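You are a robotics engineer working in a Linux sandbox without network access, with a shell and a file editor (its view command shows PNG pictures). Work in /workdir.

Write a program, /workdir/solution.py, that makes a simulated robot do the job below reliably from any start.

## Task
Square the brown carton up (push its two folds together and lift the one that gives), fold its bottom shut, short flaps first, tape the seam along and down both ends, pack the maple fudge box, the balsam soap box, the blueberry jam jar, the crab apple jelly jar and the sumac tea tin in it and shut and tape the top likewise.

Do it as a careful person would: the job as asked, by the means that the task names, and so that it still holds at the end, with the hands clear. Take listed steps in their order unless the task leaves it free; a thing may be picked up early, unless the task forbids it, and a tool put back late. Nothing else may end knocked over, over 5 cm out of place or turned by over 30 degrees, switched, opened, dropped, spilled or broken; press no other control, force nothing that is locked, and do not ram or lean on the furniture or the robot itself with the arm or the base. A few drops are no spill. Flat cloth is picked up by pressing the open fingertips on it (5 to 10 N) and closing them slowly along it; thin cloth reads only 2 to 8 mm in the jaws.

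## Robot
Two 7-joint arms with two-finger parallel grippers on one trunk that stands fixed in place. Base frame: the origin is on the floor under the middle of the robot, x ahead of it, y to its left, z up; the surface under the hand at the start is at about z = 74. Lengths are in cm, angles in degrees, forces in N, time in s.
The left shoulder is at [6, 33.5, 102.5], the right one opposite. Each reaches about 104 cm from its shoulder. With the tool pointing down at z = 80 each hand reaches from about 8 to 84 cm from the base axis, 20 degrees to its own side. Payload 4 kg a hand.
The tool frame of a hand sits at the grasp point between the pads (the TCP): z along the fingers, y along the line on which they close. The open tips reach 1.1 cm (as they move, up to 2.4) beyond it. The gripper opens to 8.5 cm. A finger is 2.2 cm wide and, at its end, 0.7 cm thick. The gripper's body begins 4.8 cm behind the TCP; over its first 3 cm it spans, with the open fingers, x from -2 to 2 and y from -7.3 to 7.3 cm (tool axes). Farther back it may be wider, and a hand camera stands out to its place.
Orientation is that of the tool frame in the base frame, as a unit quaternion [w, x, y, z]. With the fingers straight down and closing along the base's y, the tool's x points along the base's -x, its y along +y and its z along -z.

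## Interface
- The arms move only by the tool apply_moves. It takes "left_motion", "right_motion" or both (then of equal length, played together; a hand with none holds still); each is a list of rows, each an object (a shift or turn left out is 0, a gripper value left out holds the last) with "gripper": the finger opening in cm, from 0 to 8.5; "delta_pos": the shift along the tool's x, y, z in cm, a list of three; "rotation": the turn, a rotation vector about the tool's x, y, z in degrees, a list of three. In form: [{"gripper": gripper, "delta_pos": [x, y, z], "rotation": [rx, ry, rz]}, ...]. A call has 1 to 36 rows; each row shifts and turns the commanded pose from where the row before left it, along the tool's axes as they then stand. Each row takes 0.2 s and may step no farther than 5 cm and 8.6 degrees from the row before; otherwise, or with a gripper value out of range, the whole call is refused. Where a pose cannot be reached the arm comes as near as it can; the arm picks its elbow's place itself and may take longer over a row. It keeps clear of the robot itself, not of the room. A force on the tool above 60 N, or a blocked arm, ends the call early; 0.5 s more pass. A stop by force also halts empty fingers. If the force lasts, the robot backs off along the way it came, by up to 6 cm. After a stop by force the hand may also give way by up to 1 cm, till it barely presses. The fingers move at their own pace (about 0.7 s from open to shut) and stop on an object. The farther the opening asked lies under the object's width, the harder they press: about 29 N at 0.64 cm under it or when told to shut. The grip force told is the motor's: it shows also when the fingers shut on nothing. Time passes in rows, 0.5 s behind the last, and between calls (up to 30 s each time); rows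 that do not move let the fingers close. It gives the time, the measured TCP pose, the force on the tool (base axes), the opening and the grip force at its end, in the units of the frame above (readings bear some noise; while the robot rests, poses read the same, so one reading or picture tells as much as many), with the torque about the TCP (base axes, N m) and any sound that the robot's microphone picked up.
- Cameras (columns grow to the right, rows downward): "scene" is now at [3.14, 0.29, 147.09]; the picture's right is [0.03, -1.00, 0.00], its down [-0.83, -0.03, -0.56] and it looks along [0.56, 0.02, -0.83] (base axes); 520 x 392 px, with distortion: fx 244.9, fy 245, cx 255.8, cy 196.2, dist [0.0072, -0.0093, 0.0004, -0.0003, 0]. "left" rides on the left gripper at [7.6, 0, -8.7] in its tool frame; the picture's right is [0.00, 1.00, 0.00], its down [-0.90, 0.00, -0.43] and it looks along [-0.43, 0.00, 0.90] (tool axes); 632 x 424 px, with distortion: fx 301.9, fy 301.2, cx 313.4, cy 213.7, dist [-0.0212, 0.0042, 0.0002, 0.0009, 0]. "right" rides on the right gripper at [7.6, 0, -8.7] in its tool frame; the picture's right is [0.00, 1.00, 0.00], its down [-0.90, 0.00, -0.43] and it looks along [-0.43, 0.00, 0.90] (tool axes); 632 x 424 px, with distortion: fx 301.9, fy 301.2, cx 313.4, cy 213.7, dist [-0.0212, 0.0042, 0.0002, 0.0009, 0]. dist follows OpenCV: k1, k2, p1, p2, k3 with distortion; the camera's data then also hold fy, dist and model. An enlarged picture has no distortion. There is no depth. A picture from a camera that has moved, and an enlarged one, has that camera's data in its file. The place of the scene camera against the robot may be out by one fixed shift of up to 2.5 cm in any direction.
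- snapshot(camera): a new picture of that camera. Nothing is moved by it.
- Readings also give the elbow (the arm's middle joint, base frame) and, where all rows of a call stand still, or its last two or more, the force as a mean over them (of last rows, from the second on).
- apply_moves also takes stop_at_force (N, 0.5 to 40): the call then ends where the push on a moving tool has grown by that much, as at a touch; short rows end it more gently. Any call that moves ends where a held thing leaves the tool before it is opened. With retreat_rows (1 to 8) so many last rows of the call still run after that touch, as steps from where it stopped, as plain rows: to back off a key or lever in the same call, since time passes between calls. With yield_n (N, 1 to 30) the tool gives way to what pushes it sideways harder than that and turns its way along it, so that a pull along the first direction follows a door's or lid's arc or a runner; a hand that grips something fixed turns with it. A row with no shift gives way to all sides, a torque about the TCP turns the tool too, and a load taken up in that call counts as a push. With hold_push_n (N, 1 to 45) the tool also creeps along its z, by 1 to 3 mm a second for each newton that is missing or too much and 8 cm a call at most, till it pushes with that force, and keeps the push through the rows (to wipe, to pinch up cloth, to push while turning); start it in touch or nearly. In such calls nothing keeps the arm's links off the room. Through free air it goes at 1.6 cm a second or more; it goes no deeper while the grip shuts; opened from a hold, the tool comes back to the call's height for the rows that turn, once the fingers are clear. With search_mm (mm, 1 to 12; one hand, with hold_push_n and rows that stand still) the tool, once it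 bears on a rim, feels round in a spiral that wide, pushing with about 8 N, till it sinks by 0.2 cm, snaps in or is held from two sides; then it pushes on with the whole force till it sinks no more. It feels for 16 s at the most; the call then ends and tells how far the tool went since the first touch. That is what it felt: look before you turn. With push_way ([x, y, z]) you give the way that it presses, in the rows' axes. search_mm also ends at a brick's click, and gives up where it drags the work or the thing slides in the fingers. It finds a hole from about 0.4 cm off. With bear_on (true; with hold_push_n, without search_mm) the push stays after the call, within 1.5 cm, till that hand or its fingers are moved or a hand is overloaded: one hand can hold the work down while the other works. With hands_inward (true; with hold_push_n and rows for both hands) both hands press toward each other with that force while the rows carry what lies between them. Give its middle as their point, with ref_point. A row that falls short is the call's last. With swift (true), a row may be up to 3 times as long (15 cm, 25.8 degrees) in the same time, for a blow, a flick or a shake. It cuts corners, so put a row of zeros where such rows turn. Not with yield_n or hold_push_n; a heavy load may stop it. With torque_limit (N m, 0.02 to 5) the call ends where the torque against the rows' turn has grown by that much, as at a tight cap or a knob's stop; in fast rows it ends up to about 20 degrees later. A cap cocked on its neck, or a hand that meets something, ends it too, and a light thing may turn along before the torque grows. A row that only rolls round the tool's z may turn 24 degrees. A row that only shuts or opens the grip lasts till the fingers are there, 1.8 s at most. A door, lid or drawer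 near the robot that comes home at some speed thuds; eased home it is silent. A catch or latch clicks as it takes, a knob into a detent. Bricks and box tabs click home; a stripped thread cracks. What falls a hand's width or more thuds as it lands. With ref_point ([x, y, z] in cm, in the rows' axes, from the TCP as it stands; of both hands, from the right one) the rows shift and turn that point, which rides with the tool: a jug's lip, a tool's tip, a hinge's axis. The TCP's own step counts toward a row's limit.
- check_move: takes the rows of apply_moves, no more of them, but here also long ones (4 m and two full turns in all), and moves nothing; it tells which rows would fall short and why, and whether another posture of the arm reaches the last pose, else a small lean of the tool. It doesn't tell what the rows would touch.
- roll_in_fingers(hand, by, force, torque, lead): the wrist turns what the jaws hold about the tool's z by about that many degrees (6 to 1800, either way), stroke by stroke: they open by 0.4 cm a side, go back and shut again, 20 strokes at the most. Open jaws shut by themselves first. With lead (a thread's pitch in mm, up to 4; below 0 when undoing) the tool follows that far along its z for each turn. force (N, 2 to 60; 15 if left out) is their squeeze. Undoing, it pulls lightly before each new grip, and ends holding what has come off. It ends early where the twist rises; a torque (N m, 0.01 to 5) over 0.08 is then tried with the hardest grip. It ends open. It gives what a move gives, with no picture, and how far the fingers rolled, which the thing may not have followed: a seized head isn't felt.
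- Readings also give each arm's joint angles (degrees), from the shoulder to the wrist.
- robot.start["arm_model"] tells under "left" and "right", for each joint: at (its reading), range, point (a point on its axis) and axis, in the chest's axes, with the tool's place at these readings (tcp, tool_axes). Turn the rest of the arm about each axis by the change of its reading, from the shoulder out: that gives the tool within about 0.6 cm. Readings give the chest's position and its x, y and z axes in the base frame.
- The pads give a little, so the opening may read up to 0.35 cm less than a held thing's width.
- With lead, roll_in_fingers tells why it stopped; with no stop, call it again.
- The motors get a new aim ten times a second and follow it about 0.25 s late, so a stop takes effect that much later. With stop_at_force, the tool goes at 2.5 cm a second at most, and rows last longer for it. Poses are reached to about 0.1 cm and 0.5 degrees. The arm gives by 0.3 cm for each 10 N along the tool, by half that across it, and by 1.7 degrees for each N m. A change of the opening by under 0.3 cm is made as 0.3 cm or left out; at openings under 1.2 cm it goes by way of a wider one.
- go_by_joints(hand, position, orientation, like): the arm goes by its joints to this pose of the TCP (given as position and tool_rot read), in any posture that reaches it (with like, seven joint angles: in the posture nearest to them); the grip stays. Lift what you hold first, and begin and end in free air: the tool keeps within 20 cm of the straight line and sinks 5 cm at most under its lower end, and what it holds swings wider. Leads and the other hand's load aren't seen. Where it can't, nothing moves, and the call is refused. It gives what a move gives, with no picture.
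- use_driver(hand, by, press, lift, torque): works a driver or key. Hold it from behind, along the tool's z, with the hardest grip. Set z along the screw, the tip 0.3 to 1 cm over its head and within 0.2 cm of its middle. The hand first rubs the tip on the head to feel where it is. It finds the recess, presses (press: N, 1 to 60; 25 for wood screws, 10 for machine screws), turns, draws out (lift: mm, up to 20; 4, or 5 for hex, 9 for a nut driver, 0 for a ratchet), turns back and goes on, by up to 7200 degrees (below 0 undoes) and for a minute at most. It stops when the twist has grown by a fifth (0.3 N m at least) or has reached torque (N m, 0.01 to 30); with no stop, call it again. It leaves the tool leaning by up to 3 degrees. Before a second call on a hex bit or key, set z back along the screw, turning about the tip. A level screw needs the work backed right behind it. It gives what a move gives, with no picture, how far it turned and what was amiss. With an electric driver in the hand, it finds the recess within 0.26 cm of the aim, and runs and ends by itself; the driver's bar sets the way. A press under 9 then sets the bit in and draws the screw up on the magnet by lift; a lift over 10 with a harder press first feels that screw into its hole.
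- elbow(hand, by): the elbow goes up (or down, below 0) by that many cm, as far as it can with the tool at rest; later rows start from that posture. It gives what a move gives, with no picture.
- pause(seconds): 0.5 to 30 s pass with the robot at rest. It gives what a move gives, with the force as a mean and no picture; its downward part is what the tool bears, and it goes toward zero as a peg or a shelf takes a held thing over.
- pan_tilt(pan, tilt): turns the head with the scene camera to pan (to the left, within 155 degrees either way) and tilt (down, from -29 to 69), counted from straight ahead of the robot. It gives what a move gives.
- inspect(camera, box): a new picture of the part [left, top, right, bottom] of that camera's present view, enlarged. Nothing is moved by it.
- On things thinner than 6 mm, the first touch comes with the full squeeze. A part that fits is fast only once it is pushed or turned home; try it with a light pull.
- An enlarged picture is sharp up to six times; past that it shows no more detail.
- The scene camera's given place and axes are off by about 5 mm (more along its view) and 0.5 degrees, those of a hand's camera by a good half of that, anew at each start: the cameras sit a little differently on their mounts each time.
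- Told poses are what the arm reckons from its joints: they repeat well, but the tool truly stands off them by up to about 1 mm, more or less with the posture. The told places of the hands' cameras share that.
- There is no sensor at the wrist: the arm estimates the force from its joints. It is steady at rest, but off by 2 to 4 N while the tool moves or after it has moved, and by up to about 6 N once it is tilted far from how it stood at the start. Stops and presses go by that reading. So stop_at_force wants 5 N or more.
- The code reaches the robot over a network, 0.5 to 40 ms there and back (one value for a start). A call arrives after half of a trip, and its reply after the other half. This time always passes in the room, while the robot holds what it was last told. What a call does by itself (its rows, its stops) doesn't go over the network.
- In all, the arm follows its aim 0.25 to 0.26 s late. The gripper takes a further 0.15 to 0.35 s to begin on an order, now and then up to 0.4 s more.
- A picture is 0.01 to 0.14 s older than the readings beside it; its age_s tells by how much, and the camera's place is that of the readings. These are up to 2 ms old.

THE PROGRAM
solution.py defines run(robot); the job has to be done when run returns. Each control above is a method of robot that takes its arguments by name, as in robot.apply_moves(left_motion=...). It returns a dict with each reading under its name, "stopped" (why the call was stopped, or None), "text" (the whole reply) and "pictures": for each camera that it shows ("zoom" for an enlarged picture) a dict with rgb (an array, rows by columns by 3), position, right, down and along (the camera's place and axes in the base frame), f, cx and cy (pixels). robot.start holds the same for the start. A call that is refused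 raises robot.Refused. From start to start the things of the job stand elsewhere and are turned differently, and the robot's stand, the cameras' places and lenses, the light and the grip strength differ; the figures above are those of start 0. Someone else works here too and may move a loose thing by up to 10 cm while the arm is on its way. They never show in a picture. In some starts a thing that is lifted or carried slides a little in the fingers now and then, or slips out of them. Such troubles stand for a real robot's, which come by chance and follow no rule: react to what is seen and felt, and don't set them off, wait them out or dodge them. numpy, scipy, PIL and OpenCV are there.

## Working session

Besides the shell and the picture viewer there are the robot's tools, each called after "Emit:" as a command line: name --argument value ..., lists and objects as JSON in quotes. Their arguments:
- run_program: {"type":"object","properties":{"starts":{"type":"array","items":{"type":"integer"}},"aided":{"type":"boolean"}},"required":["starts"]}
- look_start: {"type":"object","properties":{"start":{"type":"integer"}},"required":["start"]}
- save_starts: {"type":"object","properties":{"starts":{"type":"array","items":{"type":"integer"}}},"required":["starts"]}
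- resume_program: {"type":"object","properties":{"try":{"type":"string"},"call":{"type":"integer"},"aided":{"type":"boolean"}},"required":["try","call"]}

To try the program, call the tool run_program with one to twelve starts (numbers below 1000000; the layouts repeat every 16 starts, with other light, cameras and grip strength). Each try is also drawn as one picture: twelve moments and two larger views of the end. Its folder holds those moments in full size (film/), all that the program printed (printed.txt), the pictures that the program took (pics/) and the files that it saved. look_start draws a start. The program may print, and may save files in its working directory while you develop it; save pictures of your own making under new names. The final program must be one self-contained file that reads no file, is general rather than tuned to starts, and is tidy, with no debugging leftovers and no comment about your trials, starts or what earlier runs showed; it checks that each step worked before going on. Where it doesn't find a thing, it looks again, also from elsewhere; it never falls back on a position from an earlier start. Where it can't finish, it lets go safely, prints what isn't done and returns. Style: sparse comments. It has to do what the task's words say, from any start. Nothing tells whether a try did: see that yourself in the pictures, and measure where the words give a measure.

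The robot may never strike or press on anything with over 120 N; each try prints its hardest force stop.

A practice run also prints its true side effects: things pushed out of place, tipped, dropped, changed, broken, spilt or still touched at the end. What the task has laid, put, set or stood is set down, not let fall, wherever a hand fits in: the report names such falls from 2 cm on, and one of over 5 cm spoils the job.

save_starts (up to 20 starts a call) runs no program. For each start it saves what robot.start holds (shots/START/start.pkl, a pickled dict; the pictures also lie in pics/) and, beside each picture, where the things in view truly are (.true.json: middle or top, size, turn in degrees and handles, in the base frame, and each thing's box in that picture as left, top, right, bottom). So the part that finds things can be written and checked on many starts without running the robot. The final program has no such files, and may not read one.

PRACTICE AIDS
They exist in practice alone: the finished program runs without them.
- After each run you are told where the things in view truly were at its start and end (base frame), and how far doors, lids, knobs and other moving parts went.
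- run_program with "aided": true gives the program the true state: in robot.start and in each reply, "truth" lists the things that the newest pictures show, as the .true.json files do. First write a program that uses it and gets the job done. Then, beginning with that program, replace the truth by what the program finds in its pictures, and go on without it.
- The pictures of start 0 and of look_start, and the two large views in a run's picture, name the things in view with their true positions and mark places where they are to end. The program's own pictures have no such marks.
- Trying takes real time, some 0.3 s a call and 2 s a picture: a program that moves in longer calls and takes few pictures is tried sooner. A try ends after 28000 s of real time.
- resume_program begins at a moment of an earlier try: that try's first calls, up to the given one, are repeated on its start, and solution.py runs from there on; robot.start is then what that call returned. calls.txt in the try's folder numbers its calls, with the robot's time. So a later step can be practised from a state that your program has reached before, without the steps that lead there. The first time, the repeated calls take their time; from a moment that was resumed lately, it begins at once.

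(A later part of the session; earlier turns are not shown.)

```bash
cd /workdir && wc -l src/*.py
```

```text
   223 src/a_kin.py
   272 src/b_hands.py
   439 src/c_eyes.py
    18 src/collect.py
   866 src/d_job.py
    73 src/dev_check.py
    82 src/dev_eyes.py
   112 src/dev_run.py
    58 src/dev_slip.py
  2143 total
## REAL PROGRAM in src/ (a_kin, b_hands, c_eyes, d_job; dev_*.py only for practice); build with ./b.sh; mock.py = offline reach check
work pose ridge (tape reach): x=clip(48,edge+15.5,foot-18); y=-10-1.5(x-46); yaw=19-2.2(x-46)
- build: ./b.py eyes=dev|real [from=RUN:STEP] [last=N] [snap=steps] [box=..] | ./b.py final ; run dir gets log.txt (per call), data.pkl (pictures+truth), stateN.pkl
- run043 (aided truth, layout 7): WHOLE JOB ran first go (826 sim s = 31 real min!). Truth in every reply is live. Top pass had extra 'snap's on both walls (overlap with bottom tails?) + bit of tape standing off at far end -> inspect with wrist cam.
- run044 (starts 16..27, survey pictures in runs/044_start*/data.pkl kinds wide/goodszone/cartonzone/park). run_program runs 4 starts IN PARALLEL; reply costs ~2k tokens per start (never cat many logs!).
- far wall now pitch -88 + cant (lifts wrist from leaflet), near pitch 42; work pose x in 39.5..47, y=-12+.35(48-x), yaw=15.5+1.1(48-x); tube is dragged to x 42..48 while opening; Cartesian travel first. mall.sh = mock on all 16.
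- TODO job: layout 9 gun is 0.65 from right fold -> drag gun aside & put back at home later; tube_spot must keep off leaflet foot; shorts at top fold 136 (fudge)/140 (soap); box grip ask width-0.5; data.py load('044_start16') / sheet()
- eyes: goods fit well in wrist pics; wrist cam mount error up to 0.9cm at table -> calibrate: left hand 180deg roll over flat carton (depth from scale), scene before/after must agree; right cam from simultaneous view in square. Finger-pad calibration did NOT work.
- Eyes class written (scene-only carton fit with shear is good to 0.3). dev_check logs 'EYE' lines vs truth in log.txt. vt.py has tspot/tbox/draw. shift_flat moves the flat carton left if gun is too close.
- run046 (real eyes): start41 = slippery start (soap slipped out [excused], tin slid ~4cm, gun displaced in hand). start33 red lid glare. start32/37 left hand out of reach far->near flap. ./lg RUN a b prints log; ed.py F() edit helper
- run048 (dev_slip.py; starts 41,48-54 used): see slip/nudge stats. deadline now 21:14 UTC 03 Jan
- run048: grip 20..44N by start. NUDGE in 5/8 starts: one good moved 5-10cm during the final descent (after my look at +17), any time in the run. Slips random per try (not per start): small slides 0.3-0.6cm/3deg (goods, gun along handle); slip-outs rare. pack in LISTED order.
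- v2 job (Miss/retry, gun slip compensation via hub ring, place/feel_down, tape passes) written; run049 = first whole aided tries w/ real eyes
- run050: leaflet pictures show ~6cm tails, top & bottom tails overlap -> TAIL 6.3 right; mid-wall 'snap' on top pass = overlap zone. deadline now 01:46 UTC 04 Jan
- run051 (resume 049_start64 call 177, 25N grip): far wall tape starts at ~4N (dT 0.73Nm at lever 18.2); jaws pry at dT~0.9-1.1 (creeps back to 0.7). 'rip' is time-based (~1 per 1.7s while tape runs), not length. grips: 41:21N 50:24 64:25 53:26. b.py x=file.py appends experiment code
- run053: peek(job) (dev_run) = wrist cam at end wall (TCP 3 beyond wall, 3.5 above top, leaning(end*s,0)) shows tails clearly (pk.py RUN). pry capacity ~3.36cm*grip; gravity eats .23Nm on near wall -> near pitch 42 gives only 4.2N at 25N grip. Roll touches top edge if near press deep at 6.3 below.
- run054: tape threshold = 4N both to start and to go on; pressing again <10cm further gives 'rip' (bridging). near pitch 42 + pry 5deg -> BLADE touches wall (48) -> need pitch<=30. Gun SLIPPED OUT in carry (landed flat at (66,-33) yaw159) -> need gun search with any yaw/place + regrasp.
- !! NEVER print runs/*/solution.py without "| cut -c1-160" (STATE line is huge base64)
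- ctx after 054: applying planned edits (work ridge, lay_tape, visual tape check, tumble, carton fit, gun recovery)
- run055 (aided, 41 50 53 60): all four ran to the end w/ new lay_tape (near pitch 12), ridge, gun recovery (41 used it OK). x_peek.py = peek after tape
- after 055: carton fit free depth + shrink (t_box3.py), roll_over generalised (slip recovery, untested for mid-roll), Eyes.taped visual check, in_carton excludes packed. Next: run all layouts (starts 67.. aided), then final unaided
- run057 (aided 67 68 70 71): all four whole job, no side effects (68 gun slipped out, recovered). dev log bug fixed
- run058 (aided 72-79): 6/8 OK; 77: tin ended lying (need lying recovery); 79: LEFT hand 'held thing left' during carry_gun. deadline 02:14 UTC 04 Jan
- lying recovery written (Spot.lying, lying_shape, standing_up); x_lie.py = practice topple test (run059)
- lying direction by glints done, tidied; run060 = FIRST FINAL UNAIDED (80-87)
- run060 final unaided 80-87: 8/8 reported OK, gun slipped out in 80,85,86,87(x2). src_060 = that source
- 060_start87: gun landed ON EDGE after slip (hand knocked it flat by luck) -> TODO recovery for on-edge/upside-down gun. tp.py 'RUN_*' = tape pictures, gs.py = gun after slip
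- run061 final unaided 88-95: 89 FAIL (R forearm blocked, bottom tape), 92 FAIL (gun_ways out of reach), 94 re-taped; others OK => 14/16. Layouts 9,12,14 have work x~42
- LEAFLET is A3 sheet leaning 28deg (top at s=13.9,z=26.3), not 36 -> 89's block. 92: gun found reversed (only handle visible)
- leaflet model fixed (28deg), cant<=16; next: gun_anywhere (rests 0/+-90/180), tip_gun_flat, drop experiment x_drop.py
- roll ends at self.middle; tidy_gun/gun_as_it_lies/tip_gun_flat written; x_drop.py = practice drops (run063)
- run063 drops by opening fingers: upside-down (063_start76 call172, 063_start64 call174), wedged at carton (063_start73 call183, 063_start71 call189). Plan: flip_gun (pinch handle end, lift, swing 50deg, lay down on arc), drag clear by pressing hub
```

```bash
cd /workdir && cat src/b_hands.py
```

```text
# Balls round a hand: x, y, z in tool axes and the radius.
HAND_BALLS = A([[0, 0, 0.5, 2], [0, 4, -0.3, 1.9], [0, -4, -0.3, 1.9], [0, 4.6, -5, 2.9], [0, -4.6, -5, 2.9],
                [0, 0, -11, 4.2], [8.2, 0, -9.8, 2.6], [4.5, 2, -15, 3.6], [4.5, -2, -15, 3.6],
                [-4.4, 0, -10, 2.3], [0, 0, -19, 4.5], [0, 0, -25, 4.7]])
BALL_RADII = np.r_[HAND_BALLS[:, 3], 5, 4.7, 4.7, 4.7, 6, 5, 5]
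POSTS = (((6, 33.5), 107, 6), ((6, -33.5), 107, 6), ((0, 0), 150, 5))


class Hands:
    """Moves the hands through poses (position, axes) in the base frame, round the blocks that stand in the room."""

    def __init__(self, robot):
        self.robot = robot
        self.now = robot.start
        self.arm = {h: Arm(robot.start, h) for h in HANDS}
        self.aim = {h: self.pose(h) for h in HANDS}
        self.blocks = {}
        self.heard = ''
        self.random = np.random.default_rng(0)

    def pose(self, hand):
        w, x, y, z = self.now[hand + '_tool_rot']
        return A(self.now[hand + '_position']), Rot.from_quat([x, y, z, w]).as_matrix()

    def force(self, hand):
        return A(self.now[hand + '_force'])

    def torque(self, hand):
        return A(self.now[hand + '_torque'])

    def gap(self, hand):
        return self.now[hand + '_finger_gap']

    def holds(self, hand):
        return self.now[hand + '_grip_force'] > 4 and self.gap(hand) > 0.15

    def joints(self, hand):
        return np.radians(self.now[hand + '_joint angles'])

    def take(self, reply):
        self.now = reply
        self.heard += str(reply.get('heard') or '')

    def settle(self, *hands):
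        self.aim.update({h: self.pose(h) for h in hands})

    def paced(self, paths):
        """Splits the rows in which a joint would turn too fast to keep up."""
        q, out = {h: self.joints(h)[None] for h in paths}, {h: paths[h][:1] for h in paths}
        for i in range(1, max(map(len, paths.values()))):
            q, before = {h: self.arm[h].solve(paths[h][i], q[h], 6)[0] for h in paths}, q
            n = min(4, 1 + int(max(np.abs(q[h] - before[h]).max() for h in paths) / np.radians(9)))
            for h in paths:
                out[h] += [between(paths[h][i - 1], paths[h][i], (k + 1) / n) for k in range(n)]
        return out

    def move(self, step=3.5, turn=8.0, grip=None, rest=0, laden=False, **options):
        """left and right are a pose or equally long lists of poses. False if the move was cut short."""
        paths = {h: options.pop(h) for h in HANDS if h in options}
        paths = {h: [p] if isinstance(p, tuple) else list(p) for h, p in paths.items()}
        grip = grip or {}
        dense = {h: [self.aim[h]] for h in HANDS if h in paths or h in grip}
        for i in range(max(map(len, paths.values()), default=0)):
            legs = {h: (dense[h][-1], paths[h][i] if h in paths else dense[h][-1]) for h in dense}
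            n = max(steps(a, b, step, turn) for a, b in legs.values())
            for h, (a, b) in legs.items():
                dense[h] += [between(a, b, (k + 1) / n) for k in range(n)]
        todo = {h: poses[1:] + poses[-1:] * rest for h, poses in (self.paced(dense) if laden else dense).items()}
        first = next(iter(todo))
        false_alarms = 0
        while todo[first]:
            rows = {}
            for h in todo:
                poses = [self.aim[h]] + todo[h][:36]
                rows[h + '_motion'] = [{'delta_pos': (a[1].T @ (b[0] - a[0])).tolist(),
                                        'rotation': np.degrees(rotvec(a[1].T @ b[1])).tolist()}
                                       for a, b in zip(poses, poses[1:])]
                if h in grip:
                    rows[h + '_motion'][0]['gripper'] = float(grip[h])
            self.take(self.robot.apply_moves(**rows, **options))
            stopped = self.now['stopped']
            if not stopped and not any('out of reach' in key for key in self.now):
                self.aim.update({h: todo[h][:36][-1] for h in todo})
                todo = {h: todo[h][36:] for h in todo}
                continue
            self.settle(*(HANDS if stopped else todo))
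            false_alarms += 1
            if 'left the tool' not in (stopped or '') or false_alarms > 4 \
                    or laden and any(h + ' hand' in stopped for h in todo):
                return False
            # Letting go of what a hand only pressed on counts as losing it: carry on from the row reached.
            row = int(re.search(r'row (\d+)', stopped + ' row 1').group(1)) - 1
            todo = {h: todo[h][min(row, len(todo[h]) - 1):] for h in todo}
            n = max(steps(self.aim[h], todo[h][0], step, turn) for h in todo)
            todo = {h: [between(self.aim[h], todo[h][0], k / n) for k in range(1, n)] + todo[h] for h in todo}
        return True

    def go(self, **how):
        if not self.move(**how):
            raise Trouble('a move was cut short: %s' % (self.now['stopped'] or 'out of reach'))

    def grip(self, **gaps):
        self.move(grip=gaps, rest=1)

    def bear(self, hand, newtons):
        """Presses straight down and keeps pressing. Gives the height of the TCP."""
        way = self.aim[hand][1].T @ -UP
        self.move(**{hand: self.aim[hand]}, rest=5, hold_push_n=newtons, bear_on=True, push_way=way.tolist())
        self.settle(hand)
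        return self.pose(hand)[0][2]

    def lift_off(self, hand, by=2.5):
        self.go(**{hand: shifted(self.pose(hand), UP * by)}, step=0.8)
        self.settle(hand)

    def feel_down(self, hand, way):
        """Follows the way down until what the hand holds rests on something; a touch has to repeat to count."""
        touched = np.inf
        while True:
            rest = [pose for pose in way[:-1] if pose[0][2] < self.aim[hand][0][2] - 0.1] + way[-1:]
            through = self.move(**{hand: rest}, step=1.2, stop_at_force=7, laden=True)
            height = self.pose(hand)[0][2] - way[-1][0][2]
            if through or not self.holds(hand) or not 1.3 < height < touched - 0.8:
                return height
            touched = height

    def withdraw(self, hand):
        self.settle(hand)
        if self.gap(hand) < 1:
            self.grip(**{hand: 2.5})
        p, R = self.aim[hand]
        if p[2] < 102:
            back = p - R[:, 2] * 2
            self.move(**{hand: [(back, R), (at_height(back, min(104, p[2] + 12)), R)]}, step=2)

    def back_off(self, *hands):
        for hand in hands:
            self.withdraw(hand)
        self.park(*hands)

    def balls(self, hand, q):
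        p, R, points, _ = self.arm[hand].forward(q)
        shoulder, elbow, wrist = points[:, 1], points[:, 3], points[:, 5]
        links = [wrist + (elbow - wrist) * t for t in (0, 0.25, 0.5, 0.75, 1)]
        links += [elbow + (shoulder - elbow) * t for t in (0.25, 0.5)]
        hand_balls = p[:, None] + HAND_BALLS[:, :3] @ R.transpose(0, 2, 1)
        return np.concatenate([hand_balls, np.stack(links, axis=1)], axis=1)

    def from_blocks(self, p, only=None):
        gaps = [np.full(np.shape(p)[:-1], 99.0)]
        for centre, axes, half in (block for name, block in self.blocks.items() if only in (None, name)):
            out = np.abs((p - centre) @ axes) - half
            gaps.append(norm(np.maximum(out, 0)) + np.minimum(out.max(axis=-1), 0))
        return np.min(gaps, axis=0)

    def room_at(self, pose):
        return (self.from_blocks(pose[0] + HAND_BALLS[:, :3] @ pose[1].T) - HAND_BALLS[:, 3]).min()

    def clearance(self, hand, q):
        balls = self.balls(hand, q)
        gaps = [balls[..., 2] - TABLE - 6.5, self.from_blocks(balls)]
        for foot, top, radius in POSTS:
            gap = np.hypot(norm(balls[..., :2] - foot), np.maximum(balls[..., 2] - top, 0)) - radius
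            gap[:, -2:] = 99
            gaps.append(gap)
        other = HANDS[1 - HANDS.index(hand)]
        others = self.balls(other, self.joints(other)[None])[0]
        gaps.append((norm(balls[:, :, None] - others) - BALL_RADII).min(axis=-1))
        return (np.min(gaps, axis=0) - BALL_RADII).min(axis=-1)

    def rate(self, hand, poses):
        """The postures at the first pose from which all the poses can be reached, and their costs, best first."""
        arm, now = self.arm[hand], self.joints(hand)[None]
        near, ok = arm.solve(poses[0], now, 30)
        q = np.vstack([near[ok], arm.postures(poses[0])])
        if not len(q):
            return q, np.empty(0)
        cost = arm.follow(poses, q) + 0.06 * np.abs(q - now).sum(axis=1)
        order = np.argsort(cost)[:np.isfinite(cost).sum()]
        return q[order], cost[order]

    def cost(self, hand, poses):
        return min(self.rate(hand, poses)[1], default=np.inf)

    def route(self, hand, goal, direct):
        """Postures to go through by the joints, or None."""
        arm, start = self.arm[hand], self.joints(hand)
        at_start, at_goal = self.clearance(hand, A([start, goal]))
        t = np.linspace(0, 1, 25)

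        def free(a, b, at_a, at_b):
            a, b = np.broadcast_arrays(np.atleast_2d(a), np.atleast_2d(b))
            q = a[:, None] + (b - a)[:, None] * t[:, None]
            wanted = np.minimum(3, np.minimum(at_a - 0.4 + 6 * t, at_b - 0.4 + 6 * (1 - t)))
            return (self.clearance(hand, q.reshape(-1, 7)).reshape(len(q), -1) >= wanted).all(axis=1)

        if direct and free(start, goal, at_start, at_goal)[0]:
            return [goal]
        for spread in (0.15, 0.3, 0.5, 0.8):
            vias = start + (goal - start) * self.random.uniform(0, 1, (120, 1))
            vias = np.clip(vias + self.random.normal(0, spread, vias.shape), arm.low + 0.1, arm.high - 0.1)
            vias = vias[self.clearance(hand, vias) > 4]
            if len(vias):
                vias = vias[free(start, vias, at_start, 9)]
            if len(vias):
                vias = vias[free(vias, goal, 9, at_goal)]
            if len(vias):
                return [vias[np.argmin(norm(vias - start) + norm(vias - goal))], goal]
        return None

    def swing(self, hand, q, pose=None):
        p, R = pose or (part[0] for part in self.arm[hand].forward(q[None])[:2])
        x, y, z, w = Rot.from_matrix(R).as_quat().tolist()
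        self.take(self.robot.go_by_joints(hand=hand, position=p.tolist(), orientation=[w, x, y, z],
                                          like=np.degrees(q).tolist()))
        self.settle(hand)
        if self.now['stopped']:
            raise Trouble('the %s arm met something on its way' % hand)

    def straight(self, hand, poses, strain):
        """A clear way in straight lines to the first pose that strains the arm little more, or None."""
        arm, start, goal = self.arm[hand], self.aim[hand], poses[0]
        for level in (0, 100, 106):
            vias = [(at_height(p, max(level, p[2])), R) for p, R in (between(start, goal, t) for t in (0.15, 0.85))]
            way = densify([start] + vias * (level > 0) + [goal], 4.5, 8.4)
            q = [self.joints(hand)[None]]
            for pose in way[1:]:
                step, ok = arm.solve(pose, q[-1], 6)
                if not ok[0]:
                    break
                q.append(step)
            else:
                q = np.vstack(q)
                room, row = self.clearance(hand, q), np.arange(len(q))
                wanted = np.minimum(3, np.minimum(room[0] + row / 2, room[-1] + row[::-1] / 2) - 0.7)
                if (room >= wanted).all() and arm.strain(q[1:]).max() < max(3, arm.strain(q[:1])[0]) \
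                        and arm.follow(poses, q[-1:])[0] < strain + 0.5:
                    return way[1:]
        return None

    def travel(self, hand, poses, gap=None):
        """Takes an empty hand to the first pose, in a posture from which it can go on through the others."""
        if gap is not None and abs(gap - self.gap(hand)) > 0.3:
            self.grip(**{hand: gap})
        goals, costs = self.rate(hand, poses)
        way = len(goals) and self.straight(hand, poses, costs[0])
        if way and self.move(**{hand: way}, step=4.6, turn=8.5):
            return
        if way and self.now['stopped']:
            raise Trouble('the %s arm met something on its way' % hand)
        for attempt, goal in enumerate(np.repeat(goals[:4], 2, axis=0)):
            route = self.route(hand, goal, direct=attempt % 2 == 0)
            try:
                for i, b in enumerate(route or []):
                    a = self.joints(hand)
                    n = max(1, int(np.ceil(np.max(np.abs(b - a) / np.radians([50] * 4 + [70, 60, 200])))))
                    for k in range(1, n + 1):
                        self.swing(hand, a + (b - a) * k / n, poses[0] if (i, k) == (len(route) - 1, n) else None)
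            except self.robot.Refused:
                continue
            if route:
                return
        raise Trouble('the %s hand finds no way to its work' % hand)

    def park(self, *hands):
        for hand in hands:
            p = A([34, SIDE[hand] * 45, 103.0])
            if norm(self.pose(hand)[0] - p) > 2:
                x = self.aim[hand][1][:, 0]
                self.travel(hand, [(p, leaning(unit(at_height(x, 0) - 0.3 * X), 0))])
```

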